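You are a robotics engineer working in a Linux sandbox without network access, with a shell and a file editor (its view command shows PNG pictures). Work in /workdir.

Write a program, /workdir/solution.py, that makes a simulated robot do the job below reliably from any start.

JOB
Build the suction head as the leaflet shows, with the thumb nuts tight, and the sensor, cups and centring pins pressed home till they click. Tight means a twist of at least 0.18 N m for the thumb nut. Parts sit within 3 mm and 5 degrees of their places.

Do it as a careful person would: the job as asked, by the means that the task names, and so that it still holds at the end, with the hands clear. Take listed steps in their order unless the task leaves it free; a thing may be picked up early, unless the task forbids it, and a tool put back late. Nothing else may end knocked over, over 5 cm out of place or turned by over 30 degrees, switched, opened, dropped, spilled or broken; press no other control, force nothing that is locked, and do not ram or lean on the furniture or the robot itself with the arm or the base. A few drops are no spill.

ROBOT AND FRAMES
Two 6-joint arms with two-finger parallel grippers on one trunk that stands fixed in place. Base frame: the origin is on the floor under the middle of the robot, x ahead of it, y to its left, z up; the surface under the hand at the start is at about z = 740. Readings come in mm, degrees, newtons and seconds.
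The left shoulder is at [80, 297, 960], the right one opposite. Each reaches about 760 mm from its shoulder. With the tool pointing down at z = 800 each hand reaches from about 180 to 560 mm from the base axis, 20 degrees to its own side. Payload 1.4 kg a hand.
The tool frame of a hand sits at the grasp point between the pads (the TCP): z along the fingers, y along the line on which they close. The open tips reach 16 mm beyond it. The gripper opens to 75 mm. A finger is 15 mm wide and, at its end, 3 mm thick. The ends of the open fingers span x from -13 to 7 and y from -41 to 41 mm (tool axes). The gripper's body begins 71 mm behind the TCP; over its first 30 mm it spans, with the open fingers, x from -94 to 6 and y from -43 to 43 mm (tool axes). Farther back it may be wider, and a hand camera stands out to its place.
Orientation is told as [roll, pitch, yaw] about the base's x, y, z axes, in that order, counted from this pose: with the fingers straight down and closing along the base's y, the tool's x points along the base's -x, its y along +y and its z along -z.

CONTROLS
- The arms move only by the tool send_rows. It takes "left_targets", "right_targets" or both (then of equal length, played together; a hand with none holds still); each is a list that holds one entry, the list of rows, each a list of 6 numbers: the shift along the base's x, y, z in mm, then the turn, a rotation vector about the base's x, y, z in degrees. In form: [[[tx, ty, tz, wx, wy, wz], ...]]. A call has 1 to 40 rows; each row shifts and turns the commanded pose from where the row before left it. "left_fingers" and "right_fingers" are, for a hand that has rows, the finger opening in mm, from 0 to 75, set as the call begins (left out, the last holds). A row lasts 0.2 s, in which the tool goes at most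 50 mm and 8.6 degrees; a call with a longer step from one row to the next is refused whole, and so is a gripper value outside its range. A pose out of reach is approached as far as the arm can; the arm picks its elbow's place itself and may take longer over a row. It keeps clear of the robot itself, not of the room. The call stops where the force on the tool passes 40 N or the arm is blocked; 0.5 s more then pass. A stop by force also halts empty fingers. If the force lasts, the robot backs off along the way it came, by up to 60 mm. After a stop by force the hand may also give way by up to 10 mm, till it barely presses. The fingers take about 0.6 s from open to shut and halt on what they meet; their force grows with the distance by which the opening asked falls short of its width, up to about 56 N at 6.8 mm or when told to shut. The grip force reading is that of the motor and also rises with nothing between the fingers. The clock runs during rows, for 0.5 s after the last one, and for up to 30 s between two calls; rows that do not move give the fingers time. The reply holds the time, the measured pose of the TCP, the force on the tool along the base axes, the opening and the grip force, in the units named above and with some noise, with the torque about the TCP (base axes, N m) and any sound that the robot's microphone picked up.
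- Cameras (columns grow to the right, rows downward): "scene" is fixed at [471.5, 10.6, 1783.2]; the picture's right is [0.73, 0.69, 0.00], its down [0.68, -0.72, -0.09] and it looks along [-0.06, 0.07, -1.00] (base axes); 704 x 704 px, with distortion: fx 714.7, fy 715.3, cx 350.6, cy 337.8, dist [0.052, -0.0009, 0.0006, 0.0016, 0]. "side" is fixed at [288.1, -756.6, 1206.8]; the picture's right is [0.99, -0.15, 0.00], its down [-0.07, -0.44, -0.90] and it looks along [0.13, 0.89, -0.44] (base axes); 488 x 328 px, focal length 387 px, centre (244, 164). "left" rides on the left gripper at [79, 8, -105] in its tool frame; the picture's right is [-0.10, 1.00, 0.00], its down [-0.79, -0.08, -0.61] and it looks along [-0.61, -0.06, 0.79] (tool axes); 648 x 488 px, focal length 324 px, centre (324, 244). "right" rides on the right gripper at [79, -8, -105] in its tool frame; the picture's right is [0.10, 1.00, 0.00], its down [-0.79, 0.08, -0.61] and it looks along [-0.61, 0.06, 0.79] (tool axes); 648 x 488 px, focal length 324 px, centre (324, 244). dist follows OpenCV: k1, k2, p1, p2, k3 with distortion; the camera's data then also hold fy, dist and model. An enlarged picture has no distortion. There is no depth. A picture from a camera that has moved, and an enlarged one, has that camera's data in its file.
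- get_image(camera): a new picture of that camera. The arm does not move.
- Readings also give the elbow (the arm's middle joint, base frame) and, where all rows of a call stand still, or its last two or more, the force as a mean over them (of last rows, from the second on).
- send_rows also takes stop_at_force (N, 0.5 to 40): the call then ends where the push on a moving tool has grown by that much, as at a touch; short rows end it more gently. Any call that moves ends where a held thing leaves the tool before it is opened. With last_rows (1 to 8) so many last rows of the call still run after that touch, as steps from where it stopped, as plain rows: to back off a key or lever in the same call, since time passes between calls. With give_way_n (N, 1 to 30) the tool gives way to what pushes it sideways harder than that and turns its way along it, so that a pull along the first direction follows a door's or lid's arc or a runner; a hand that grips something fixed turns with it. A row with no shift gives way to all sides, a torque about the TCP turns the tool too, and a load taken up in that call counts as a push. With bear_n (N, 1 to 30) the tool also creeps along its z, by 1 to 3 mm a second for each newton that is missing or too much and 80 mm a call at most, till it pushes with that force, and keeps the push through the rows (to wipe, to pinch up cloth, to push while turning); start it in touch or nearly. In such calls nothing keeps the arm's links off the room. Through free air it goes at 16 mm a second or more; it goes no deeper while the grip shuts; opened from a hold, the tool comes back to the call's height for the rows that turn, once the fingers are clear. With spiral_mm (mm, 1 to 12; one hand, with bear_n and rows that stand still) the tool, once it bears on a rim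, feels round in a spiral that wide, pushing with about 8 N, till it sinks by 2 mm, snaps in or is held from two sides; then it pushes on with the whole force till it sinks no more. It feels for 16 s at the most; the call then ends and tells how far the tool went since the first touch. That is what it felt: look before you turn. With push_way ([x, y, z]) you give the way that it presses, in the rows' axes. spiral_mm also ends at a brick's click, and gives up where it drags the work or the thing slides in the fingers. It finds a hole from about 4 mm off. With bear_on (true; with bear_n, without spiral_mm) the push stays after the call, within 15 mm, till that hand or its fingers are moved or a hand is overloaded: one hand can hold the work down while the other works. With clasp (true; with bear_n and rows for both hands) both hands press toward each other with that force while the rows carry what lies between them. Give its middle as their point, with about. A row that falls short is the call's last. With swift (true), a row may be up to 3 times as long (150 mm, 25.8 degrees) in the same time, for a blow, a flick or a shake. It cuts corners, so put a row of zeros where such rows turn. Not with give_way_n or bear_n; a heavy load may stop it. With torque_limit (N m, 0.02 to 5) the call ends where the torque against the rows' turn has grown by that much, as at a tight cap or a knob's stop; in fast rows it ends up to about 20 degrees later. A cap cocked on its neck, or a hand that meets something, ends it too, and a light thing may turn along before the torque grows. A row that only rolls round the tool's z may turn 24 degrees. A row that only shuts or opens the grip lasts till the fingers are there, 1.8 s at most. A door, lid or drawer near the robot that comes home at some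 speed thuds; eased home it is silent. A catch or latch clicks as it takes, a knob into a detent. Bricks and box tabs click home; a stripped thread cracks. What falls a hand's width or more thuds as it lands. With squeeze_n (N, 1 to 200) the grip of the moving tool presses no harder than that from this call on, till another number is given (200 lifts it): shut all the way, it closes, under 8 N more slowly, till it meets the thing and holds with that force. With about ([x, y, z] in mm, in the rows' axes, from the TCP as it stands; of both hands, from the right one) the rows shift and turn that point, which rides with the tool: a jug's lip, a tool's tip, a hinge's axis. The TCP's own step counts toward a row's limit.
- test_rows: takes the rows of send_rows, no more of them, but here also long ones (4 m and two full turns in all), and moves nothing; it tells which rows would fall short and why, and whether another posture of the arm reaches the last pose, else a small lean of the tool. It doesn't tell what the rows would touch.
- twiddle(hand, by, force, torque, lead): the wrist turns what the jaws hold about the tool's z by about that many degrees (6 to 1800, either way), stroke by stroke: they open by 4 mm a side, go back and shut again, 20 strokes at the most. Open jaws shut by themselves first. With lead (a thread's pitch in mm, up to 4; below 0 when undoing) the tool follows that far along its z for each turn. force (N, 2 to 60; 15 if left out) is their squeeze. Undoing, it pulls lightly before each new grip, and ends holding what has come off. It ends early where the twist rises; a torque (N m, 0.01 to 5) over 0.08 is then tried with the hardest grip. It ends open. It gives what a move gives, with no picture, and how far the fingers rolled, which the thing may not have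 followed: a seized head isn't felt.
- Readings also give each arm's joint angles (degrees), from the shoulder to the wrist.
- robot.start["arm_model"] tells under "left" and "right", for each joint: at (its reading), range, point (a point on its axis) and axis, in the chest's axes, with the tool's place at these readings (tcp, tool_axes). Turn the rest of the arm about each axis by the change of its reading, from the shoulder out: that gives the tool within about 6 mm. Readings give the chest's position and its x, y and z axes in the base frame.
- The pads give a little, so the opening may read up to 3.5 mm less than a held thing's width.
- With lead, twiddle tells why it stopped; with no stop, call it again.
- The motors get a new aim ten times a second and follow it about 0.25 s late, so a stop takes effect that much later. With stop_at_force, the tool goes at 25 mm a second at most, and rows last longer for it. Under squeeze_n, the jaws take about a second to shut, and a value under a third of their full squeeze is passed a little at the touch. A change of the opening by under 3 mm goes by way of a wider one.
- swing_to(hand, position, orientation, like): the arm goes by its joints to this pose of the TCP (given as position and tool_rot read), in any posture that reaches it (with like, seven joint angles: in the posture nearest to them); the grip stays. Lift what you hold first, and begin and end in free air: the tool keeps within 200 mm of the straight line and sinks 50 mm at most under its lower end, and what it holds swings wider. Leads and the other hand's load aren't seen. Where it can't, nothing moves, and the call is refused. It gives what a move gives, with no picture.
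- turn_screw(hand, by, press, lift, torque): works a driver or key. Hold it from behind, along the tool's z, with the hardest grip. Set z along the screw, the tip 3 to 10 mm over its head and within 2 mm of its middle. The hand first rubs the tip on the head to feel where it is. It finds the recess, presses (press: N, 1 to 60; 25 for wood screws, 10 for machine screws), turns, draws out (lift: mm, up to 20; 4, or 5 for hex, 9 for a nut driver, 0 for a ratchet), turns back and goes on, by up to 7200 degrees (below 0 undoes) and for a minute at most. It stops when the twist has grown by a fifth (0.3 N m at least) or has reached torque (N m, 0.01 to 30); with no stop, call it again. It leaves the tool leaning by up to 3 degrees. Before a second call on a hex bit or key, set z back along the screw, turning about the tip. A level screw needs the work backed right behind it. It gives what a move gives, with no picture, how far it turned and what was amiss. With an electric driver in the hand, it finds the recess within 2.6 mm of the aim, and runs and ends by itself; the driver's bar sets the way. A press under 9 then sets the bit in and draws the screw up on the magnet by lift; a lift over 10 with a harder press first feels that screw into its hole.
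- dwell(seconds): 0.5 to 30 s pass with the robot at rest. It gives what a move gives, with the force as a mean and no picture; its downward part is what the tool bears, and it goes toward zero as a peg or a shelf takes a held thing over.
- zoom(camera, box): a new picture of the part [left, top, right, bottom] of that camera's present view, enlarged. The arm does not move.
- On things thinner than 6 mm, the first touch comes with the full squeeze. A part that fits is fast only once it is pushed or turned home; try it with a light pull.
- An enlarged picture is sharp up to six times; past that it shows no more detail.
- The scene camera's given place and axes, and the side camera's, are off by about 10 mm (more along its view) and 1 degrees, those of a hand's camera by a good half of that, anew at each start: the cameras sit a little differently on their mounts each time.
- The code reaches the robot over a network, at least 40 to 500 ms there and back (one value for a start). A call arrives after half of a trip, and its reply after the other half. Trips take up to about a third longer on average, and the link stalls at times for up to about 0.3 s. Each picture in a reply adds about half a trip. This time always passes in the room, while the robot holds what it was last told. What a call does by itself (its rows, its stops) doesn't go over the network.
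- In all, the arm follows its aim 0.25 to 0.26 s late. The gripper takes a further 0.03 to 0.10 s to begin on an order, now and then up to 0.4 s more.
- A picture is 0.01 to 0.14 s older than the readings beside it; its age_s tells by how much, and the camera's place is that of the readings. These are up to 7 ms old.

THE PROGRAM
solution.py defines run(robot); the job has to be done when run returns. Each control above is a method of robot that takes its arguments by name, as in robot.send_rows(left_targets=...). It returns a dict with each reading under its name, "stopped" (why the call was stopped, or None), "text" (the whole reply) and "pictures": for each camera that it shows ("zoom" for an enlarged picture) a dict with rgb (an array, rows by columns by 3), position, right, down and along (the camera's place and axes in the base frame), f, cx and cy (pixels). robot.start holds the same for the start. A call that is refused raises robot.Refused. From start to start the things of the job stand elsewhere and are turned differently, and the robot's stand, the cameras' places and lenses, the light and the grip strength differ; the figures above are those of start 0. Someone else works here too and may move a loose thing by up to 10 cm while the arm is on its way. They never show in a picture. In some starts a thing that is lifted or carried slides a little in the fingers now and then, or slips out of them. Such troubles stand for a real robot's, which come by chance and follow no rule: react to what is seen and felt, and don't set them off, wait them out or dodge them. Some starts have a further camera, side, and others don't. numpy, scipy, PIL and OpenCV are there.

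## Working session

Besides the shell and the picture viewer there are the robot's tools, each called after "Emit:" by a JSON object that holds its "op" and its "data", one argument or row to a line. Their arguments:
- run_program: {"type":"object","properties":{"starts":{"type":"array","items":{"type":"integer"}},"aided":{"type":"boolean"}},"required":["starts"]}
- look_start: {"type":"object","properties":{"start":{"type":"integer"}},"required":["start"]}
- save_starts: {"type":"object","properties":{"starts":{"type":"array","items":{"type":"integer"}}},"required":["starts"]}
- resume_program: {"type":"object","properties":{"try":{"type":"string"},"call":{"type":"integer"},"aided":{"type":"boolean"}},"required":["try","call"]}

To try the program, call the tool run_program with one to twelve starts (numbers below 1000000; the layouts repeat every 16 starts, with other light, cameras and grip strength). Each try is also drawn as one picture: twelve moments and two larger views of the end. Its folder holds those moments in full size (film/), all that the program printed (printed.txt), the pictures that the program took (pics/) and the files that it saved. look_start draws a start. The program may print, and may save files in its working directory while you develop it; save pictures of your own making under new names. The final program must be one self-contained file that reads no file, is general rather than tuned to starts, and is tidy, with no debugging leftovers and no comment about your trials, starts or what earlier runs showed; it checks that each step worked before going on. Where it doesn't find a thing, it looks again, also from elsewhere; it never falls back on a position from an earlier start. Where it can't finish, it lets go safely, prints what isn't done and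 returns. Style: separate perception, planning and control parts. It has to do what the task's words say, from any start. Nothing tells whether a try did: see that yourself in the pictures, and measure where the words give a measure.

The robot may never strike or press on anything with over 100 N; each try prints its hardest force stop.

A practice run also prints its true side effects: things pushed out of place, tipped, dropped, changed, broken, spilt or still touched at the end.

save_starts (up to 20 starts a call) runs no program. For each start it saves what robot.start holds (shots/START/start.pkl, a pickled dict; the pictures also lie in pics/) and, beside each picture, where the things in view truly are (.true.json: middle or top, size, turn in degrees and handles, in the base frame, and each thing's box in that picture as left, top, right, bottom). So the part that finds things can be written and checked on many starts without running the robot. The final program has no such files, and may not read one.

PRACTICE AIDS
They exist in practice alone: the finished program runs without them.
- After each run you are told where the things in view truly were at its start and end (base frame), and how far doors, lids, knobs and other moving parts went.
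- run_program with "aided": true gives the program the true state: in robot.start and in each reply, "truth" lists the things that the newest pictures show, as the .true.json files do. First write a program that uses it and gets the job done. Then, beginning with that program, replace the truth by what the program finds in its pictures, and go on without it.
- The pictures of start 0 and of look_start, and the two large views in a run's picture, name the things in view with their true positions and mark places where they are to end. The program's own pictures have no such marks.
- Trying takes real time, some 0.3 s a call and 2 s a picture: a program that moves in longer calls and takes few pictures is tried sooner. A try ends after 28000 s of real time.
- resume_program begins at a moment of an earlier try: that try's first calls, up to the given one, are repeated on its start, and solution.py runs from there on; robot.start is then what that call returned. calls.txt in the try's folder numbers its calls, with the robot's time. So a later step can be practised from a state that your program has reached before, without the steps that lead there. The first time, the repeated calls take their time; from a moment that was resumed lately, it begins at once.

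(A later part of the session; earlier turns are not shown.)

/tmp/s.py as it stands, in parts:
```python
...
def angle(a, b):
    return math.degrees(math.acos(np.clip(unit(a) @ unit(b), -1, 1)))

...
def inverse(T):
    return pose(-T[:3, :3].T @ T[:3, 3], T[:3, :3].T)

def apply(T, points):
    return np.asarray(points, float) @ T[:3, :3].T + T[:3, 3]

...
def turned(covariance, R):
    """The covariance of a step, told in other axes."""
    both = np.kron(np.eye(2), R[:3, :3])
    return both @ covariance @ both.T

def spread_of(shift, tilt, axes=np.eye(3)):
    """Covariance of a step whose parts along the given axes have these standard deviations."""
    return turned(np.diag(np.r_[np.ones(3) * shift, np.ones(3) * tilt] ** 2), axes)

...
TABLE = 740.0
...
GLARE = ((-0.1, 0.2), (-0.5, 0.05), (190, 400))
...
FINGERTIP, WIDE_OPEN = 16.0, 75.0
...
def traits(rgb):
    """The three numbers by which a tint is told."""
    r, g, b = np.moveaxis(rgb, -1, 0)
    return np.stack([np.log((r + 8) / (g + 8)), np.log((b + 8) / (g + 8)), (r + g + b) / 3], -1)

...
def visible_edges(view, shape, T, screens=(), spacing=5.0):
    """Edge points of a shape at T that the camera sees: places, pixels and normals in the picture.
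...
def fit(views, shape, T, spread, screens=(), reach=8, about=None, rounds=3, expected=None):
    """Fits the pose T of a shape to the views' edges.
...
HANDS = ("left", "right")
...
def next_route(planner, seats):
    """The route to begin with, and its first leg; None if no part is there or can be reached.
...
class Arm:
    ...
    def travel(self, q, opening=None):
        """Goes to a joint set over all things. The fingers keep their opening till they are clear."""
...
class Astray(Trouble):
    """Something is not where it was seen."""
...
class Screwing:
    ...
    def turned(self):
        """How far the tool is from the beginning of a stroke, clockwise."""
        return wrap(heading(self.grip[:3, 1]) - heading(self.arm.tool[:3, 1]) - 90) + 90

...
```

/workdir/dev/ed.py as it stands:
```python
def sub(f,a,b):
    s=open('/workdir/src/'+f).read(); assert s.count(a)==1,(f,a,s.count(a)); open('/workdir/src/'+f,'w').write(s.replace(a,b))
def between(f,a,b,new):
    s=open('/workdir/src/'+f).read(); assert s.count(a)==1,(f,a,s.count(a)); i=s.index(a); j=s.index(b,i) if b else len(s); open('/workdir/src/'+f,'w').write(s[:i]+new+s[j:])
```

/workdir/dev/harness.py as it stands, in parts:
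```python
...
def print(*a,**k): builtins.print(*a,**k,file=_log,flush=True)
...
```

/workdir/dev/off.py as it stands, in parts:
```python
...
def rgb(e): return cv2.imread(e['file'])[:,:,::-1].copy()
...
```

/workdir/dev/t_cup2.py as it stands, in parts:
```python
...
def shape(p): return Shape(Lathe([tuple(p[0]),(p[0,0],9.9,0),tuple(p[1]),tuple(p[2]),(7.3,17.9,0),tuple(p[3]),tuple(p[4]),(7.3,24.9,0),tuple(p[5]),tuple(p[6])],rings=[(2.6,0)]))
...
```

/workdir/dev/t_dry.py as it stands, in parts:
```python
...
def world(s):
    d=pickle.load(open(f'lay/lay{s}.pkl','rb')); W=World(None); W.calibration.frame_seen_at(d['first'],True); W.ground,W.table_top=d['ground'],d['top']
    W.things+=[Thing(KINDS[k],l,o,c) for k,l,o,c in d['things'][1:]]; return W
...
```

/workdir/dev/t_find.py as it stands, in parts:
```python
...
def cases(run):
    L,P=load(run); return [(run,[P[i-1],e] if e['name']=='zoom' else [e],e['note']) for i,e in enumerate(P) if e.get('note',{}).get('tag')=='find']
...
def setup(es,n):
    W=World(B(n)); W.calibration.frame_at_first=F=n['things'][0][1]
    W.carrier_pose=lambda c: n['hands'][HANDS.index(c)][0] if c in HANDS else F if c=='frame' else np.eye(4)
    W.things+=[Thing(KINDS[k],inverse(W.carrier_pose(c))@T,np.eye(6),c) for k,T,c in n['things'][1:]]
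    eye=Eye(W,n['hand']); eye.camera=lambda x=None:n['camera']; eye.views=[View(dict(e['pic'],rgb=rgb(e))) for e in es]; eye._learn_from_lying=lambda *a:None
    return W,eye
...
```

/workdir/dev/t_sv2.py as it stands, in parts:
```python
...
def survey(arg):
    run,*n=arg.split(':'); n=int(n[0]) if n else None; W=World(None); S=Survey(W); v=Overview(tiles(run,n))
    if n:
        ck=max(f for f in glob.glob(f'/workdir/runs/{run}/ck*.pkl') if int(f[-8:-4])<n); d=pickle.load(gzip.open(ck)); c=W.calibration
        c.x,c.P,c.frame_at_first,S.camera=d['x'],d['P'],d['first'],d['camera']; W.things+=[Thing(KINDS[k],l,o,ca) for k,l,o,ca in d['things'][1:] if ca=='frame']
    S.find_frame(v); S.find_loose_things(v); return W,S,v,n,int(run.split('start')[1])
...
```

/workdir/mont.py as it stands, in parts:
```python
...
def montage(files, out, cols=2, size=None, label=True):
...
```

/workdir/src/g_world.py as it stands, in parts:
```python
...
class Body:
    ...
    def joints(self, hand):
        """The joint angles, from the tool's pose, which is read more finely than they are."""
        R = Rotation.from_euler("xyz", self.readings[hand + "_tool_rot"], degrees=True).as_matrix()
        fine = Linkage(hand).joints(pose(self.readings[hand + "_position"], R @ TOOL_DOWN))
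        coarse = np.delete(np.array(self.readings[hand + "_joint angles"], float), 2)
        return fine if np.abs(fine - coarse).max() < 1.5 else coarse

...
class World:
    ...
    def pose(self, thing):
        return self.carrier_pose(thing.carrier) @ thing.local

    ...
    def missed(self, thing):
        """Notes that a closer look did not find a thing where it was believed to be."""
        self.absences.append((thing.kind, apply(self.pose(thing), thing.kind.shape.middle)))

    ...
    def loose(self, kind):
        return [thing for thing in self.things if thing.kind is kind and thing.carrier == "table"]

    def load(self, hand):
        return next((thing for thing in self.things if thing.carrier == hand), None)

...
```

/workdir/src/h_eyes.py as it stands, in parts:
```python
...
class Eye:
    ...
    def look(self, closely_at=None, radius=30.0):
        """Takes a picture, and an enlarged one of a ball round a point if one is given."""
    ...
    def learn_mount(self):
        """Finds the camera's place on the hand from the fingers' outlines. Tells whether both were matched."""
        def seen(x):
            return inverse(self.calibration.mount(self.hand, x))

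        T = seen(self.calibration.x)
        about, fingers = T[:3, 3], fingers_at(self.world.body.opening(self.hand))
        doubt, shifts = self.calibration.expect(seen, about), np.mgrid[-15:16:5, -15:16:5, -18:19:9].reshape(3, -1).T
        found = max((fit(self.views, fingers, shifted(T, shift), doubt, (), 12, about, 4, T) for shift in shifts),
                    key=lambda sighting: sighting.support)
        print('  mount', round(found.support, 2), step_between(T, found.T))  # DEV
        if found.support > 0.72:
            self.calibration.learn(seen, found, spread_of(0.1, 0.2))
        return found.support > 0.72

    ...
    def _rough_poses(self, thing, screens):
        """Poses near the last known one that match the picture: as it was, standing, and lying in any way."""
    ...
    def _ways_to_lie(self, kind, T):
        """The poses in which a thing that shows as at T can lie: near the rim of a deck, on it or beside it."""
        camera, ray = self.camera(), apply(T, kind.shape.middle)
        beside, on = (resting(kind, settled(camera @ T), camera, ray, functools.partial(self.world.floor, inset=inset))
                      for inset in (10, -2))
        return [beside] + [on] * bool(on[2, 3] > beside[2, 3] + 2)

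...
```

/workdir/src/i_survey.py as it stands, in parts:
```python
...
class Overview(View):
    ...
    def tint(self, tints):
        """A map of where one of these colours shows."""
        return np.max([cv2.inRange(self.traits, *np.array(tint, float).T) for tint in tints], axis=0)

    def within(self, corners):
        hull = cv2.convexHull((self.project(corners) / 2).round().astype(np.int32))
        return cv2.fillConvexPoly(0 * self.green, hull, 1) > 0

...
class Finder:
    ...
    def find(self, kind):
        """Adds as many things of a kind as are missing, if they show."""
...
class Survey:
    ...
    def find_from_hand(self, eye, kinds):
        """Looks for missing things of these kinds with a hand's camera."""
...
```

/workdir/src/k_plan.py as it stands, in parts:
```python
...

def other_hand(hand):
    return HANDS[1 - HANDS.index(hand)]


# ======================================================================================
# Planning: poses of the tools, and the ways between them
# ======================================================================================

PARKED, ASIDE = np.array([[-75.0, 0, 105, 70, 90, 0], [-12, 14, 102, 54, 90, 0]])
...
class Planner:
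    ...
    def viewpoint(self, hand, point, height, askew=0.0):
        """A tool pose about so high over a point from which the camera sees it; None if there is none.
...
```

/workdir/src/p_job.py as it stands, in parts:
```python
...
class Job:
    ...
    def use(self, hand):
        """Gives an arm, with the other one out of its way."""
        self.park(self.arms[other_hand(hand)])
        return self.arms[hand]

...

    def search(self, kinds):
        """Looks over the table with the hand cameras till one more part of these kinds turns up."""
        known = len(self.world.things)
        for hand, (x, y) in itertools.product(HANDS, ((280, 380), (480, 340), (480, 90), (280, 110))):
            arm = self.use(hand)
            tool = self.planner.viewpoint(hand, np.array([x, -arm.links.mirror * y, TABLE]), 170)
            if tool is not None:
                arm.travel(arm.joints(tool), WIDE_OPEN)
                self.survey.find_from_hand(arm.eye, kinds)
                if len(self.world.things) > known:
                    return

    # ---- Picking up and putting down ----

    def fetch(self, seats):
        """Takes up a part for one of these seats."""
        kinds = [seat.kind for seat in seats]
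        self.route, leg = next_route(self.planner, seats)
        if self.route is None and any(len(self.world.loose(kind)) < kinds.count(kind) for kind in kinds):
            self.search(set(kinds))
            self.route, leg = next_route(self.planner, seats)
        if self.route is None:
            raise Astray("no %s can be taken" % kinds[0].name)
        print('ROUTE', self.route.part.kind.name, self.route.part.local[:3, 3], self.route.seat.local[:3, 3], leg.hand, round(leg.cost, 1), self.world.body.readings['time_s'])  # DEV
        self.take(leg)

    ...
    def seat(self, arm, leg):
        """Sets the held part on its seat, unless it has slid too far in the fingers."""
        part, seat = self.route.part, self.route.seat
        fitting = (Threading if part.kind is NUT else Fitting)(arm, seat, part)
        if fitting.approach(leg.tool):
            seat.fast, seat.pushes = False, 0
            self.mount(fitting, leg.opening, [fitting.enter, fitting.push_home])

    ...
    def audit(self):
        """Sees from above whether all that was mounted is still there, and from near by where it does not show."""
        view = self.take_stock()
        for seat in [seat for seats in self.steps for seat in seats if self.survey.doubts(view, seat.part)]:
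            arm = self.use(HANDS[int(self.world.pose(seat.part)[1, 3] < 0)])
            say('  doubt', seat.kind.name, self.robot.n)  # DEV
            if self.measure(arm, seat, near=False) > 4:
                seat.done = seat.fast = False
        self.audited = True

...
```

```bash
cd /workdir && sed -i 's/np.mgrid\[-15:16:5, -15:16:5, -18:19:9\]/np.mgrid[-15:16:5, -15:16:5, -27:28:9]/' src/h_eyes.py; cat src/i_survey.py; cat dev/t_sv2.py
```

```text
# ======================================================================================
# Perception: the survey of the table
# ======================================================================================

class Overview(View):
    """Pictures of the table from one place, joined into one that looks straight down.

    Its maps of colours and areas have a cell for every second pixel.
    """

    AREA, GRAIN = np.array([[790.0, 580], [150, -540]]), 0.6

    def __init__(self, pictures):
        place = np.array(pictures[0]["position"], float)
        cy, cx = (self.AREA[0] - place[:2]) / self.GRAIN
        lens = dict(f=(place[2] - TABLE) / self.GRAIN, cx=cx, cy=cy,
                    position=place, right=-Y, down=-X, along=-Z)
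        super().__init__(dict(lens, rgb=self._join(pictures, View(dict(lens, rgb=np.zeros((1, 1, 3)))))))
        small = self.tone[::2, ::2]
        middle = small[len(small) // 6:-len(small) // 6:4, 100:-100:4].reshape(-1, 3)
        middle = middle[middle.any(1)]
        greenness = 2 * middle[:, 1] - middle[:, 0] - middle[:, 2]
        balance = (115, 136, 118) / np.median(middle[greenness > np.median(greenness)], axis=0)
        self.traits = np.ascontiguousarray(traits(small * np.float32(balance)))
        self.green = self.tint([GREEN])
        self.table, self.foreign = self._table_top(), 0 * self.green
        self.set_apart(PAPER)

    def _join(self, pictures, whole):
        rows, columns = ((self.AREA[0] - self.AREA[1]) / self.GRAIN).astype(int)
        joined, filled = np.zeros((rows, columns, 3), np.uint8), np.zeros((rows, columns), np.float32)
        for tile in map(View, pictures):
            H = whole.lens() @ whole.told[:3, :3].T @ tile.told[:3, :3] @ np.linalg.inv(tile.lens())
            ramps = [np.minimum(np.arange(n), np.arange(n)[::-1]).clip(0, 40) for n in tile.size[::-1]]
            weight = cv2.warpPerspective(np.outer(*ramps).astype(np.float32), H, (columns, rows))
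            part = cv2.warpPerspective(tile.rgb, H, (columns, rows), flags=cv2.INTER_CUBIC)
            joined = cv2.blendLinear(joined, part, filled, weight)
            filled += weight
        return joined

    def _table_top(self):
        _, labels, stats, _ = cv2.connectedComponentsWithStats(cv2.erode(self.green, disc(4)))
        sizes = stats[1:, cv2.CC_STAT_AREA]
        green = np.uint8(np.isin(labels, 1 + np.flatnonzero(sizes > 0.2 * sizes.max())))
        table = cv2.fillConvexPoly(0 * green, cv2.convexHull(cv2.findNonZero(green)), 1)
        table &= self.traits[..., 2] > 0.5
        return cv2.morphologyEx(table, cv2.MORPH_CLOSE, disc(12))

    def set_apart(self, tint, known=()):
        """Marks large things of a colour at the table's rim, such as the leaflet, unless they are known."""
        rim = self.table > cv2.erode(self.table, disc(4), borderValue=0)
        area = self.tint([tint]) * self.table
        for corners in known:
            area[cv2.dilate(np.uint8(self.within(corners)), disc(3)) > 0] = 0
        area = cv2.morphologyEx(area, cv2.MORPH_CLOSE, disc(3))
        for outline in cv2.findContours(area, cv2.RETR_EXTERNAL, cv2.CHAIN_APPROX_NONE)[0]:
            if rim[outline[:, 0, 1], outline[:, 0, 0]].sum() > 60:
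                cv2.fillConvexPoly(self.foreign, cv2.convexHull(outline), 1)
        self.free = self.table > cv2.dilate(self.foreign, disc(2))

    def tint(self, tints):
        """A map of where one of these colours shows."""
        return np.max([cv2.inRange(self.traits, *np.array(tint, float).T) for tint in tints], axis=0)

    def within(self, corners):
        hull = cv2.convexHull((self.project(corners) / 2).round().astype(np.int32))
        return cv2.fillConvexPoly(0 * self.green, hull, 1) > 0

    def plain(self, corners):
        """The part within some corners that has the colour of its surroundings and is not round a bore."""
        area = self.within(corners)
        levels = np.dstack([128 + 100 * self.traits[..., :2], 40 * np.log(self.traits[..., 2] + 8)])
        levels = levels.clip(0, 255).astype(np.uint8)
        usual = np.where(area[..., None], levels, np.median(levels[area], 0).astype(np.uint8))
        change = np.int16(levels) - cv2.medianBlur(usual, 45)
        bores = cv2.dilate(cv2.erode(np.uint8(change[..., 2] < -28), disc(1)), disc(5))
        return area & (np.abs(change) < (8, 8, 5)).all(2) & (bores == 0)

    def places(self, kind, tint, count):
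        """Where the footprint of a kind covers a colour best: (ray, yaw), the best first."""
        shrink = int(kind.shape.radius ** 0.5 / 2.2) if kind.period else 1
        small = cv2.resize(tint, None, fx=1 / shrink, fy=1 / shrink, interpolation=cv2.INTER_AREA)
        half = np.ptp(kind.shape.corners, axis=0)[:2] / 2 / (2 * shrink * self.GRAIN)
        span = int(np.linalg.norm(half)) + 4
        cells = np.mgrid[-span:span + 1, -span:span + 1].transpose(1, 2, 0)
        best, yaws = np.zeros((2,) + small.shape, np.float32)
        for yaw in np.arange(0, 180, max(4.0, 120 / half[0])) if kind.period else (0,):
            beyond = (np.abs(cells @ turn(yaw * Z)[:2, :2]) - half).max(2)
            inside, rim = beyond < 0, (beyond > 1) & (beyond < 3)
            match = cv2.filter2D(small, cv2.CV_32F, np.float32(inside / inside.sum() - 0.3 * rim / rim.sum()))
            yaws[match > best], best = yaw, np.maximum(match, best)
        for _ in range(count):
            _, most, _, (u, v) = cv2.minMaxLoc(best)
            if most > 30:
                yield self.ray(2 * shrink * np.array([u, v]) + shrink - 1), float(yaws[v, u])
            along = (half[0] - half[1]) * turn(yaws[v, u] * Z)[1::-1, 0]
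            cv2.line(best, *[tuple(map(int, (u, v) + side * along)) for side in SIDES], 0, int(3.2 * half[1]))


class Finder:
    """Finds loose things in an overview whose camera has a known pose."""

    LEAST, SURE, PLAIN = 0.75, 1.05, 1.35

    def __init__(self, world, view, camera):
        self.world, self.view, self.camera = world, view, camera
        self.area = view.free & (view.green == 0)

    def leave_out_decks(self):
        """From now on, overlooks the bare parts of the trays and the frame, and large things at the rim."""
        box_corners = np.array(list(itertools.product(SIDES, SIDES, (0, 1))))
        decks = [apply(inverse(self.camera) @ self.world.pose(thing), box_corners * thing.kind.deck)
                 for thing in self.world.things if thing.kind.deck]
        self.view.set_apart(PALE, decks)
        self.area &= self.view.free
        for corners in decks:
            self.area &= ~self.view.plain(corners)

    def find(self, kind):
        """Adds as many things of a kind as are missing, if they show."""
        world, view = self.world, self.view
        wanted = kind.count - sum(thing.kind is kind for thing in world.things)
        tint = view.tint(kind.tints) * self.area
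        for thing in world.things:
            if kind.deck or not thing.kind.deck:
                tint[view.within(apply(inverse(self.camera) @ world.pose(thing), thing.kind.shape.corners))] = 0
        tray, holders = HOLDERS.get(kind, (None, ()))
        found = [self._judge(kind, world.pose(thing) @ pose([*place, TRAY_TOP]), tint, 0.2)
                 for thing in world.things for place in holders if thing.kind is tray and wanted]
        for ray, yaw in view.places(kind, tint, 2 * wanted + (0 if kind.period else 8)):
            sure = np.array([apply(T, kind.shape.middle) for score, _, T in found
                             if score - world.distrust(kind, T) > self.SURE]).reshape(-1, 3)
            apart = np.linalg.norm(sure[:, None] - sure, axis=2) + np.tri(len(sure)) * 99 > 20
            if apart.all(0).sum() >= wanted + bool(kind.deck):
                break
            found.append(self._recognise(kind, ray, yaw, tint))
        for score, _, T in sorted(found, key=lambda each: 2 * world.distrust(kind, each[2]) - each[0] - each[1]):
            if score - world.distrust(kind, T) > self.LEAST and wanted and not world.clashes(kind, T):
                world.things.append(Thing(kind, T, spread_of([1.5, 1.5, 2.5], 5)))
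                world.things[-1].score = score  # DEV
                wanted -= 1

    def _recognise(self, kind, ray, yaw, tint):
        """The best score and pose of a kind near a ray. It is first tried upright."""
        view, camera, back, floor = self.view, self.camera, inverse(self.camera), self.world.floor
        flips = range(0, kind.period or 1, 180)
        guesses = [back @ resting(kind, turn((yaw + flip) * Z) @ tilt, camera, ray, floor)
                   for tilt in kind.tilts for flip in flips]
        rolls = np.arange(-2, 3) * math.degrees(5 / kind.shape.radius) if kind.period else (0,)
        if kind.period:
            trials = [([guess], rolls, 1) for guess in guesses[:len(flips)]] + [(guesses[len(flips):], rolls, 3)]
        else:
            trials = [([guess], rolls, 1) for guess in guesses]
            trials.append((*any_attitude(kind, apply(guesses[0], kind.shape.middle)), 4))
        best, reach = (0.0, 0.0, np.eye(4)), np.clip(0.6 * kind.shape.radius, 10, 24) / view.GRAIN
        for k, (guesses, rolls, count) in enumerate(trials):
            if k == len(flips) and best[0] > self.PLAIN:
                break
            for T in itertools.islice(search(view, kind.shape, guesses, (), reach, 2, rolls, tint), count):
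                T = resting(kind, settled(camera @ T), camera, apply(T, kind.shape.middle), floor)
                if not self.world.clashes(kind, T):
                    best = max(best, self._judge(kind, T, tint), key=lambda each: each[1])
        return best

    def _judge(self, kind, T, tint, bonus=0.0):
        """Fits a kind from a pose. Gives how surely one is there, the merit of this pose, and it."""
        world, view, back = self.world, self.view, inverse(self.camera)
        screens = [Placed(thing.kind.shape, back @ world.pose(thing)) for thing in world.things
                   if np.linalg.norm(world.pose(thing)[:2, 3] - T[:2, 3])
                   < thing.kind.shape.radius + kind.shape.radius + 50]
        doubt = spread_of([4, 4, 1], [0.2, 0.2, 3]) if kind.deck else \
            spread_of([3, 3, 2], [2, 2, 8] if T[2, 2] > 0.999 and not kind.period else 8)
        sighting = fit([view], kind.shape, back @ T, turned(doubt, back), screens, 7)
        if sighting.count < 20:
            return 0.0, 0.0, T
        T, support = self.camera @ sighting.T, sighting.support
        if kind.deck:
            posts = Shape(*kind.shape.pieces[1:])
            support = fit([view], posts, sighting.T, spread_of(0.5, 0.1), screens, 3, rounds=1).support
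        match = Pattern(view, kind.shape, sighting.T, screens, 5).tint_match(tint, 0, 2, 0)
        rest = match.item() + world.likelihood(kind, T) + view.mark_bonus(kind, sighting.T) + bonus
        return support + rest, (support if kind.deck else 0.4 * support + sighting.evidence) + rest, T


class Survey:
    """Finds the frame, all things that lie about, and the free part of the table."""

    def __init__(self, world):
        self.world, self.camera = world, None

    def overview(self):
        """Takes enlarged pictures of the table with the scene camera."""
        scene = View(self.world.body.robot.start["pictures"]["scene"])
        area = np.mgrid[170:740:15, -500:550:15].reshape(2, -1).T
        pixels = scene.project(apply(inverse(scene.told), np.c_[area, np.full(len(area), TABLE)]))
        size, pictures = (scene.size * 0.36).astype(int), []
        for corner in itertools.product(*np.linspace(0, scene.size - size, 3).astype(int).T):
            if ((pixels > corner) & (pixels < corner + size)).all(1).any():
                part = [int(v) for v in (*corner, *(corner + size))]
                pictures.append(self.world.body.call("zoom", camera="scene", box=part)["pictures"]["zoom"])
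        return Overview(pictures)

    def _fit_frame(self, view, camera, tints, count):
        """The best sighting of the frame where it was, or where these colours show."""
        world, first, back = self.world, self.camera is None, inverse(camera)
        doubt = spread_of([8, 8, 25], [1.5, 1.5, 2]) if first else spread_of([5, 5, 0.3], [0.1, 0.1, 2])
        starts = [] if first else [back @ world.calibration.frame()]
        tint = view.tint(tints) * (view.free & (view.green == 0))
        for (ray, yaw), flip in itertools.product(view.places(FRAME, tint, count), (0, 180)):
            guess = back @ resting(FRAME, turn((yaw + flip) * Z), camera, ray, None)
            starts += itertools.islice(search(view, FRAME.shape, [guess], (), 50, 4, (-3, 0, 3)), 1)
        rough = sorted((fit([view], FRAME.shape, T, turned(doubt, back), reach=14) for T in starts),
                       key=lambda sighting: -sighting.support)
        return max((fit([view], world.assembly(), each.T, turned(doubt, back), reach=5) for each in rough[:3]),
                   key=lambda sighting: sighting.support, default=Sighting(np.eye(4), Z, None))

    def find_frame(self, view):
        """Tells whether the frame was found. The first sight of it also tells where the camera is."""
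        world, first = self.world, self.camera is None
        camera = view.told if first else self.camera
        tints = [PALE] + [RED, BLUE, NAVY] * any(thing.carrier == "frame" for thing in world.things[1:])
        best = self._fit_frame(view, camera, tints, 2)
        if best.support < 0.62:
            best = max(best, self._fit_frame(view, camera, tints + [SLATE], 6), key=lambda each: each.support)
        print('  scene frame', round(best.support, 2))  # DEV
        if best.support < 0.5:
            return False
        T = camera @ best.T
        flat = pose([*T[:2, 3], TABLE], turn(heading(T[:3, 0]) * Z))
        if first:
            self.camera = flat @ inverse(best.T)
        world.calibration.frame_seen_at(flat, first)
        return True

    def doubts(self, view, part):
        """Whether a part on the frame should show in an overview, and does not."""
        world, back, shape = self.world, inverse(self.camera), part.kind.shape
        T = back @ world.pose(part)
        found = fit([view], shape, T, spread_of(0.5, 0.5), [Placed(world.assembly([part]), back @ world.pose(world.frame))],
                    3, rounds=1)
        return found.support < 0.5 and found.count > 0.6 * len(visible_edges(view, shape, T)[0])

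    def find_loose_things(self, view):
        """Forgets all that lay on the table, and finds it anew."""
        world, finder = self.world, Finder(self.world, view, self.camera)
        world.things = [thing for thing in world.things if thing.carrier != "table"]
        for kind in (SENSOR_TRAY, PIN_TRAY):
            finder.find(kind)
        finder.leave_out_decks()
        for kind in (RAIL, BLOCK, SENSOR, PIN, CUP, NUT, SLEEVE):
            finder.find(kind)
        cells = view.project(apply(inverse(self.camera), Terrain.places()))
        world.table_top = (view.sample(np.uint8(view.free), cells / 2) > 0) & view.holds(cells)
        foreign = view.sample(view.foreign, cells / 2)
        world.ground = TABLE + np.minimum(4 * cv2.distanceTransform(foreign, cv2.DIST_L2, 3), 270)
        for (x, y), top in PLATFORM:
            world.ground[(np.abs(Terrain.places()[..., :2] - (x[0], y[0])) < (x[1], y[1])).all(2)] = top

    def find_from_hand(self, eye, kinds):
        """Looks for missing things of these kinds with a hand's camera."""
        picture, camera = self.world.body.call("get_image", camera=eye.hand)["pictures"][eye.hand], eye.camera()
        view = Overview([dict(picture, **dict(zip(("right", "down", "along", "position"), camera[:3].T)))])
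        finder = Finder(self.world, view, view.told)
        finder.leave_out_decks()
        for kind in kinds:
            finder.find(kind)
"""survey on stored overviews: python3 t_sv2.py run[:call] ..."""
from off import *
import time,gzip,os
np.set_printoptions(precision=1,suppress=True,linewidth=200)
G=src(); G['print']=lambda *a,**k:None; globals().update({k:v for k,v in G.items() if k[0]!='_' and k not in('load','print')})
KINDS={k.name:k for k in (FRAME,SENSOR_TRAY,PIN_TRAY,SENSOR,BLOCK,SLEEVE,RAIL,NUT,CUP,PIN)}
NAME={'tray sensor':'sensor','suction head frame':'frame'}
def truth(s):
    j=json.load(open(glob.glob(f'/workdir/shots/{s%16}/pics/*scene.true.json')[0])); return j if isinstance(j,list) else j['things']
def tiles(run,n=None):
    L,P=load(run); Zs=[e for e in P if e['name']=='zoom' and e['cam']=='scene']
    if run[:3]!='007':
        n=n or min(int(f[-14:-10]) for f in glob.glob(f'/workdir/runs/{run}/o*survey.jpg')); Zs=[e for e in Zs if n-9<e['n']<=n]
    return [dict(e['pic'],rgb=rgb(e)) for e in Zs]
def survey(arg):
    run,*n=arg.split(':'); n=int(n[0]) if n else None; W=World(None); S=Survey(W); v=Overview(tiles(run,n))
    if n:
        ck=max(f for f in glob.glob(f'/workdir/runs/{run}/ck*.pkl') if int(f[-8:-4])<n); d=pickle.load(gzip.open(ck)); c=W.calibration
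        c.x,c.P,c.frame_at_first,S.camera=d['x'],d['P'],d['first'],d['camera']; W.things+=[Thing(KINDS[k],l,o,ca) for k,l,o,ca in d['things'][1:] if ca=='frame']
    S.find_frame(v); S.find_loose_things(v); return W,S,v,n,int(run.split('start')[1])
CROPS=[]
def test(arg):
    t=time.time(); W,S,v,n,s=survey(arg); t=time.time()-t; out=[0]; miss=[]; A=np.eye(4)
    if not n:
        tr=truth(s); F=[x for x in tr if x['name']=='suction head frame'][0]; A=pose(F['centre'][:2]+[740],turn(F['yaw']*Z))@inverse(W.calibration.frame())
        for x in tr:
            nm=NAME.get(x['name'],x['name']); c=[np.linalg.norm(apply(A@W.pose(th),th.kind.shape.middle)[:2]-x['centre'][:2]) for th in W.things if th.kind.name==nm]
            if c: out.append(min(c)); miss+=[x['centre']]*int(out[-1]>7)
    lo=[t for t in W.things if hasattr(t,'score')]
    print(arg,'%.0fs'%t,'n',len(W.things),'err',np.sort(out)[-2:],'low',sorted((float(round(th.score,2)),th.kind.name[-6:]) for th in lo)[:2],'odd',[(th.kind.name[-4:],round(angle(th.local[:3,2],Z))) for th in lo if angle(th.local[:3,2],Z)>30])
    im=v.rgb[:,:,::-1].copy(); B=inverse(S.camera)
    for th in lo:
        for u in visible_edges(v,th.kind.shape,B@W.pose(th),(),4)[1].round().astype(int): im[u[1],u[0]]=(0,255,255)
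    for p in [apply(W.pose(th),th.kind.shape.middle) for th in lo if th.score<1.05 and not th.kind.deck]+[apply(inverse(A),c) for c in miss]:
        u,w=v.project(apply(B,p)).astype(int); c=cv2.resize(np.pad(im,((50,50),(50,50),(0,0)))[w:w+100,u:u+100],None,fx=2,fy=2,interpolation=cv2.INTER_CUBIC); cv2.putText(c,arg[9:],(3,14),0,.5,(255,255,255)); CROPS.append(c)
    if not n: pickle.dump(dict(things=[(t.kind.name,t.local,t.doubt,t.carrier) for t in W.things],first=W.calibration.frame_at_first,ground=W.ground,top=W.table_top),open(f'/tmp/lay{s%16}.pkl','wb'))
if __name__=='__main__':
    for a in sys.argv[1:]: test(a)
    if CROPS: montage(CROPS,'/tmp/m.png',8)
```

```bash
cd /workdir && python3 - <<'E'
import cv2
ims=[cv2.imread(f) for f in ('runs/023_start115/o0303survey.jpg','runs/023_start115/o0321survey.jpg')]
print(ims[0].shape)
import numpy as np
h,w=ims[0].shape[:2]
cv2.imwrite('/tmp/m.png',np.hstack([i[:int(h*.62),int(w*.15):int(w*.85)] for i in ims]))
E
```

```text
(1066, 1866, 3)
```

View /tmp/m.png

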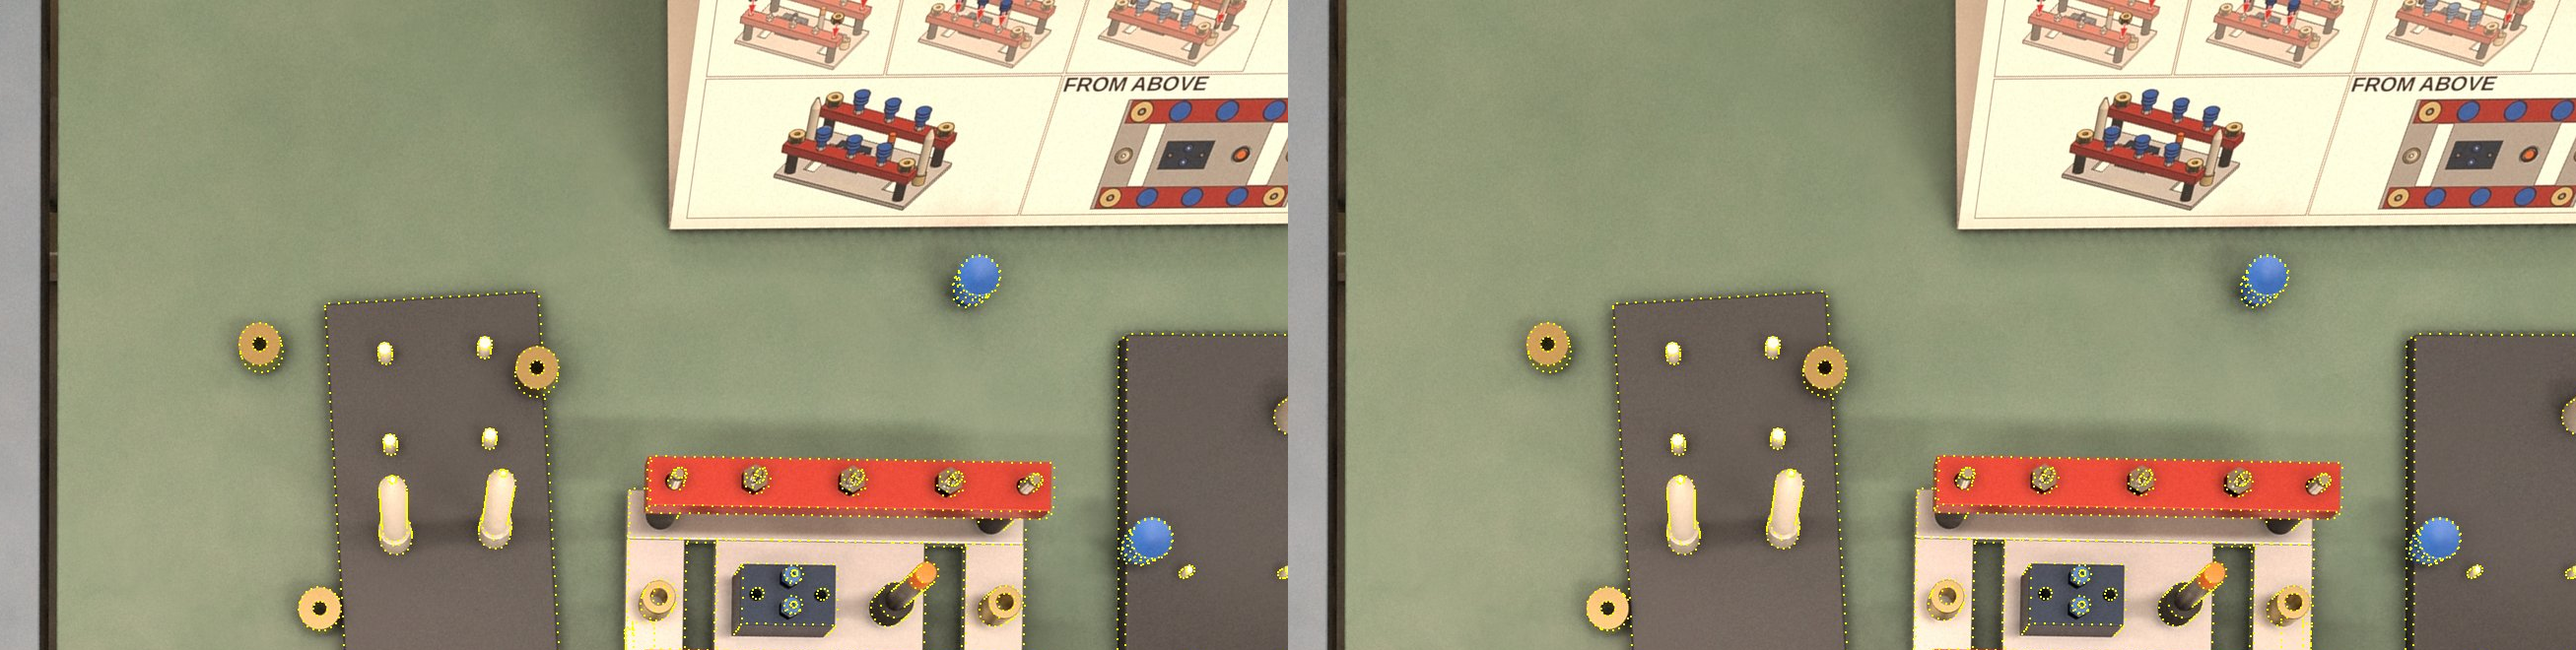

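```bash
cd /workdir && python3 - <<'E'
import cv2, numpy as np
ims=[cv2.imread(f) for f in ('runs/023_start115/o0012survey.jpg','runs/023_start115/o0303survey.jpg')]
cv2.imwrite('/tmp/m.png',np.hstack([i[560:1000,600:1150] for i in ims]))
E
grep SURVEY runs/023_start*/log.txt | sed 's/runs.023_start//; s/log.txt:SURVEY//; s/\[[^(]*\] \[/[/' | grep -v "^119" | awk -F'[(,]' '$2<1.0' | cut -c1-120
```

```text
114/ 836 23 [(0.82, 'suction cup'), (1.2, 'sensor tray')]
115/ 303 23 [(0.87, 'thumb nut'), (1.21, 'sensor tray')]
115/ 321 23 [(0.8, 'thumb nut'), (1.2, 'pin tray')]
123/ 13 23 [(0.85, 'pin tray'), (1.0, 'thumb nut')]
123/ 101 23 [(0.86, 'pin tray'), (0.98, 'thumb nut')]
123/ 256 23 [(0.93, 'pin tray'), (0.98, 'thumb nut')]
123/ 347 23 [(0.86, 'pin tray'), (0.94, 'thumb nut')]
123/ 604 23 [(0.94, 'pin tray'), (1.15, 'sensor tray')]
123/ 628 23 [(0.93, 'pin tray'), (1.15, 'sensor tray')]
123/ 1060 23 [(0.89, 'pin tray'), (1.15, 'sensor tray')]
123/ 1230 23 [(0.9, 'pin tray'), (1.15, 'sensor tray')]
126/ 12 23 [(0.82, 'thumb nut'), (0.87, 'thumb nut')]
126/ 115 23 [(0.84, 'thumb nut'), (0.89, 'thumb nut')]
126/ 129 23 [(0.83, 'thumb nut'), (0.91, 'thumb nut')]
126/ 261 23 [(0.85, 'thumb nut'), (0.87, 'thumb nut')]
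126/ 274 23 [(0.84, 'thumb nut'), (0.91, 'thumb nut')]
126/ 351 23 [(0.87, 'thumb nut'), (0.98, 'thumb nut')][ WARN:0@0.012] global loadsave.cpp:275 findDecoder imread_('runs/023_start115/o0012survey.jpg'): can't open/read file: check file path/integrity
Traceback (most recent call last):
  File "<stdin>", line 3, in <module>
TypeError: 'NoneType' object is not subscriptable
```

View /tmp/m.png

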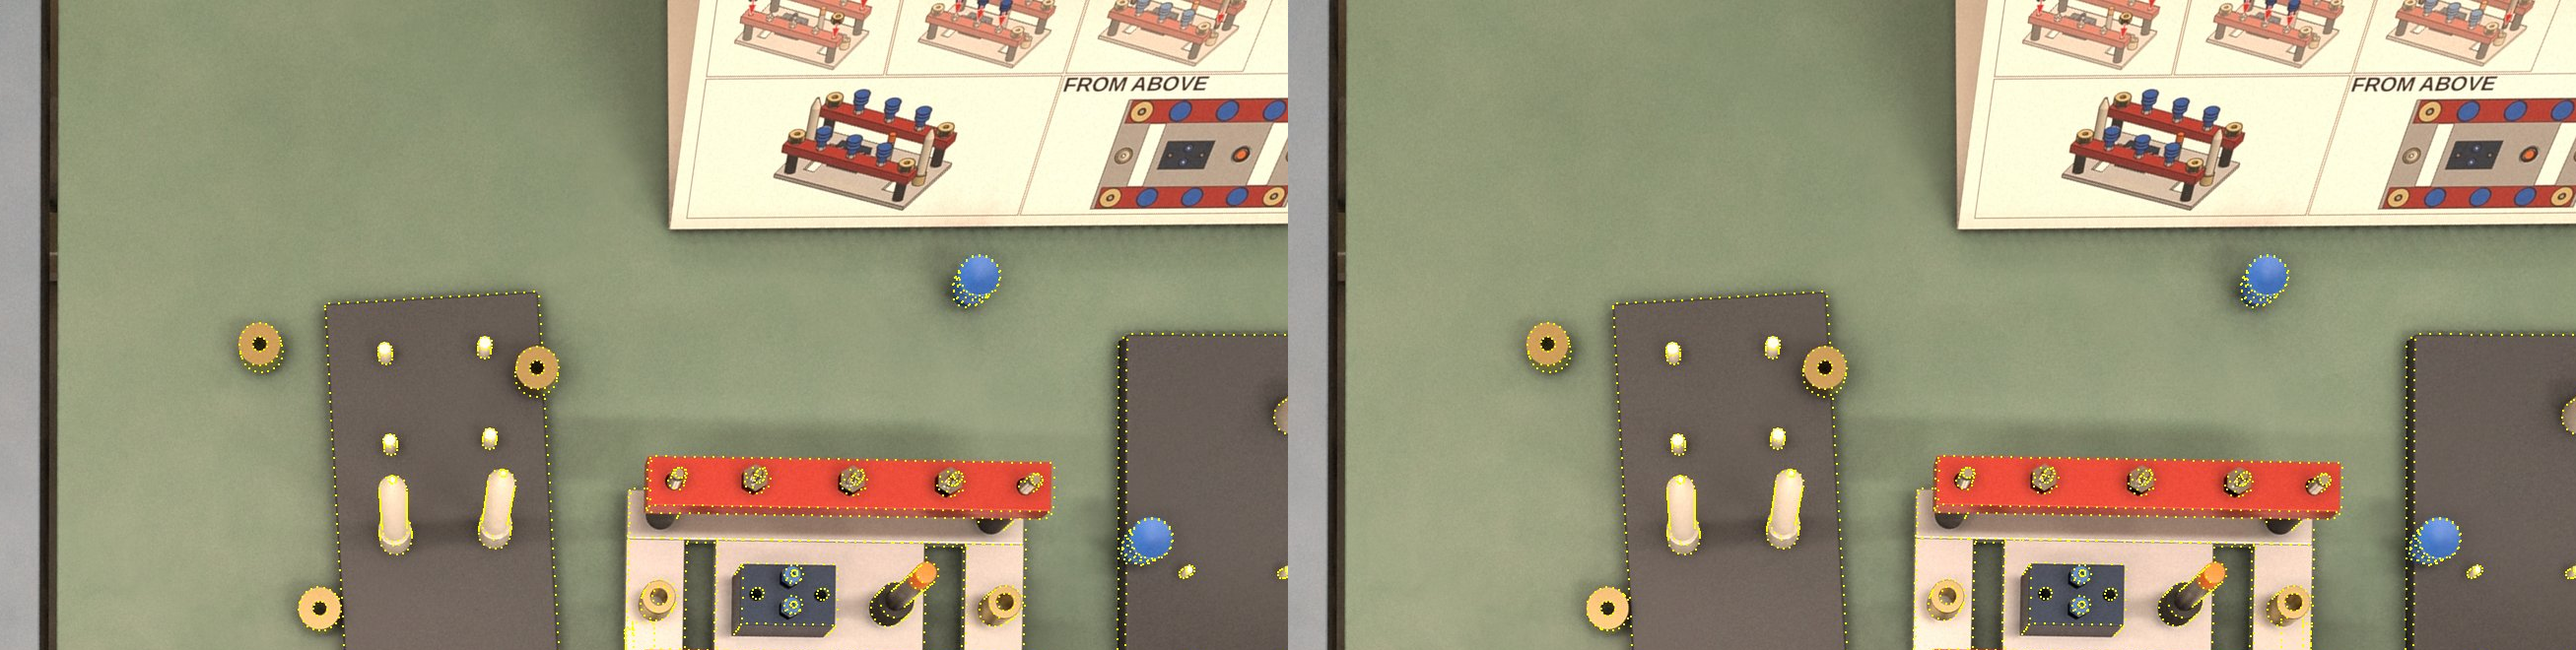

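```bash
cd /workdir && python3 - <<'E'
import cv2, numpy as np, glob
f0=sorted(glob.glob('runs/023_start115/o*survey.jpg'))[0]
ims=[cv2.imread(f) for f in (f0,'runs/023_start115/o0303survey.jpg')]
g=cv2.imread(sorted(glob.glob('runs/023_start126/o*survey.jpg'))[0])
cv2.imwrite('/tmp/m2.png',np.hstack([i[600:1000,650:1100] for i in ims]+[g[500:900,100:550]]))
E
```

```text
(no output)
```

View /tmp/m2.png

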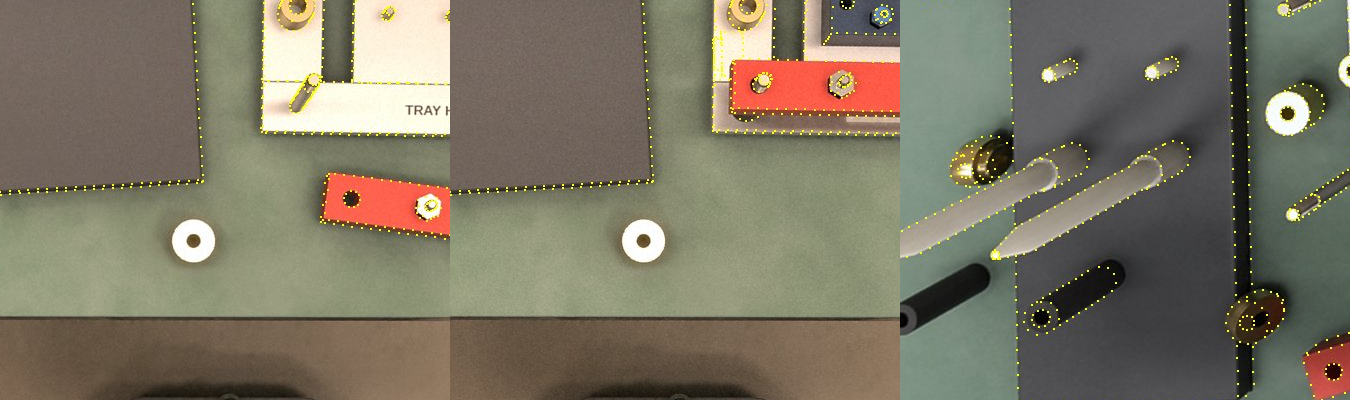

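```bash
cd /workdir/dev && python3 - <<'E'
from ed import *
sub('i_survey.py','''        self.traits = np.ascontiguousarray(traits(small * np.float32(balance)))
''','''        blown_out = small.min(2, keepdims=True) > 240
        self.traits = np.ascontiguousarray(traits(np.where(blown_out, small, small * np.float32(balance))))
''')
sub('i_survey.py','''        self.area &= self.view.free
''','''        self.area &= self.view.free & ~(self.view.within(decks[0]) & (self.view.tint([GLARE]) > 0))
''')
E
cat > t_f1.py <<'E'
from t_find import *
run,n=sys.argv[1],int(sys.argv[2])
_,es,note=[c for c in cases(run) if c[1][-1]['n']==n][0]
W,eye=setup(es,note); th=W.things[note['which']]; k=th.kind; cam=note['camera']; back=inverse(cam)
print('guess',apply(th.local,k.shape.middle),th.local[:3,2], 'cam',cam[:3,3])
screens=W.screens(cam,[th]); crops=[]
def show(T,txt):
    v=eye.views[-1]; im=v.rgb[:,:,::-1].copy()
    for u in visible_edges(v,k.shape,T,(),7)[1].round().astype(int): im[u[1]:u[1]+3,u[0]:u[0]+3]=(0,255,255)
    im=cv2.resize(im[44:444,124:524],(200,200)); cv2.putText(im,txt,(3,14),0,.45,(255,255,255)); crops.append(im)
for start in eye._rough_poses(th,screens):
    for lying in eye._ways_to_lie(k,start):
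        doubt=turned(spread_of([4,4,2.5],8),back); r=fit([eye.views[0]],k.shape,back@lying,doubt,screens,6)
        show(r.T,'%.2f %.2f t%d'%(r.support,r.evidence,angle((cam@r.T)[:3,2],Z)))
montage(crops,'/tmp/m.png',6)
E
python3 t_f1.py 023_start119 1235; python3 t_sv2.py 023_start115 023_start115:303 2>&1 | tail; python3 t_f1.py 023_start119 1235 >/dev/null
```

```text
guess [742.7 234.3 751.7] [-0.4 -0.3  0.9] cam [631.3 297.8 847.9]
023_start115 16s n 23 err [1.3 2.4] low [(1.14, ' block'), (1.17, 'r tray')] odd []
023_start115:303 11s n 23 err [0] low [(1.21, 'r tray'), (1.24, 'n tray')] odd []
```

View /tmp/m.png

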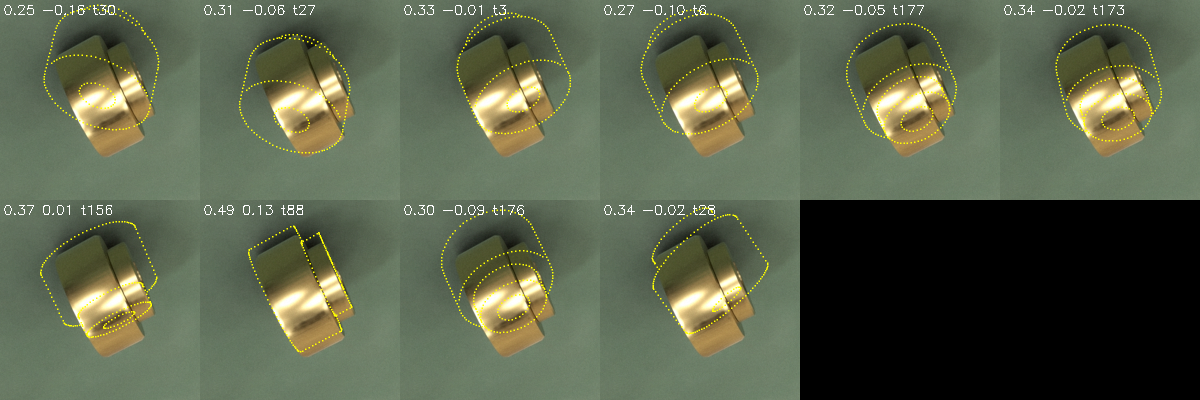

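```bash
cd /workdir/dev && python3 - <<'E'
from ed import *
between('p_job.py','    def search(self, kinds):','    # ---- Picking up and putting down ----','''    def look_closely(self, kinds):
        """Sees from near by how the loose parts of these kinds lie."""
        for part in [part for kind in kinds for part in self.world.loose(kind)]:
            middle = apply(part.local, part.kind.shape.middle)
            arm = self.use(hand_for(middle))
            tool = self.planner.viewpoint(arm.hand, middle, 70)
            if tool is not None:
                arm.travel(arm.joints(tool), WIDE_OPEN)
                arm.eye.look(middle, part.kind.shape.radius + 16)
                if not arm.eye.find(part):
                    self.world.missed(part)
                    self.world.things.remove(part)

    def search(self, kinds):
        """Looks over the table with the hand cameras, if parts of these kinds are missing, till one turns up."""
        known = len(self.world.things)
        missing = [kind for kind in kinds if self.world.missing(kind)]
        for hand, (x, y) in itertools.product(HANDS, ((280, 380), (480, 340), (480, 90), (280, 110))):
            tool = self.planner.viewpoint(hand, np.array([x, -self.arms[hand].links.mirror * y, TABLE]), 170)
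            if missing and tool is not None and len(self.world.things) == known:
                arm = self.use(hand)
                arm.travel(arm.joints(tool), WIDE_OPEN)
                self.survey.find_from_hand(arm.eye, missing)

''')
sub('p_job.py','''        kinds = [seat.kind for seat in seats]
        self.route, leg = next_route(self.planner, seats)
        if self.route is None and any(len(self.world.loose(kind)) < kinds.count(kind) for kind in kinds):
            self.search(set(kinds))
            self.route, leg = next_route(self.planner, seats)
        if self.route is None:
            raise Astray("no %s can be taken" % kinds[0].name)
''','''        self.route, leg = next_route(self.planner, seats)
        for look_again in (self.look_closely, self.search):
            if self.route is None:
                look_again({seat.kind for seat in seats})
                self.route, leg = next_route(self.planner, seats)
        if self.route is None:
            raise Astray("no %s can be taken" % seats[0].kind.name)
''')
sub('p_job.py','self.use(HANDS[int(self.world.pose(seat.part)[1, 3] < 0)])','self.use(hand_for(self.world.pose(seat.part)[:3, 3]))')
sub('k_plan.py','''def other_hand(hand):
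    return HANDS[1 - HANDS.index(hand)]
''','''def other_hand(hand):
    return HANDS[1 - HANDS.index(hand)]


def hand_for(point):
    """The hand on whose side a point lies."""
    return "left" if point[1] >= 0 else "right"
''')
sub('g_world.py','''    def load(self, hand):''','''    def missing(self, kind):
        """How many things of a kind have not been found."""
        return kind.count - sum(thing.kind is kind for thing in self.things)

    def load(self, hand):''')
sub('i_survey.py','wanted = kind.count - sum(thing.kind is kind for thing in world.things)','wanted = world.missing(kind)')
E
grep -n "^HANDS" ../src/*.py; cd ..; python3 - <<'E'
import glob,re
for d in sorted(glob.glob('runs/023_start*')):
    out={}
    for l in open(d+'/log.txt'):
        m=re.match(r'SEAT (.*?) (-?[\d.]+) (True|False) (.*?) ?(\d+)$',l.strip())
        if m and m.group(1) in('sensor','suction cup','centring pin'):
            out.setdefault(m.group(1)[:3],[]).append(m.group(2)+('' if m.group(3)=='True' else 'F')+''.join(w[0] for w in re.findall('snap|click|pop|thud',m.group(4))))
    print(d[-3:],*['%s: %s'%(k,' '.join(v)) for k,v in out.items()],sep=' | ')
E
```

```text
../src/f_arm.py:5:HANDS = ("left", "right")
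113 | sen: 0.4s | suc: -0.5s 0.0s 0.1s 0.0s 0.1s -0.3s | cen: -0.6s -0.6s
114 | sen: 0.8s | suc: 0.0s -0.2s 0.0s -0.2s -0.3s 0.0s | cen: -0.3s -0.4s
115 | sen: 0.9s | suc: 0.4s 0.3s 0.3s -0.4s 0.1s -0.1s | cen: 0.3s 1.1s
116 | sen: 0.5s | suc: -0.0s 0.3s -0.1s -0.2s 0.2s 0.3s | cen: 0.1s -0.1s
117 | sen: 0.8s | suc: -0.0s -0.2s -0.2s -0.2s -0.3s -0.2s | cen: -0.4s 0.5s
119 | sen: 1.1s
120 | sen: 0.7s | suc: 0.2s -0.0s -0.3s -0.1s 0.1s -0.1s | cen: -0.1s 0.4s
121 | sen: 0.4s | suc: -0.2s -0.1s -0.1s -0.0s -0.3s -0.1s | cen: -0.8s -0.1s
123 | sen: 0.6s | suc: -0.1s -0.2s -0.3s -0.1s 0.0s -0.1s | cen: -0.7s -0.2s
124 | sen: 0.9s | suc: -0.5s -0.6s -0.5s -0.4s -0.1s -0.2s | cen: -0.9s -0.5s
126 | sen: 0.4s | suc: 0.2s -0.4s -0.3s -0.1s -0.3s -0.2s | cen: -0.3s 0.5s
127 | sen: 0.8s | suc: -0.7s -0.0s -0.2s -0.2s 0.0s -0.0s | cen: -0.6s -0.8s
```

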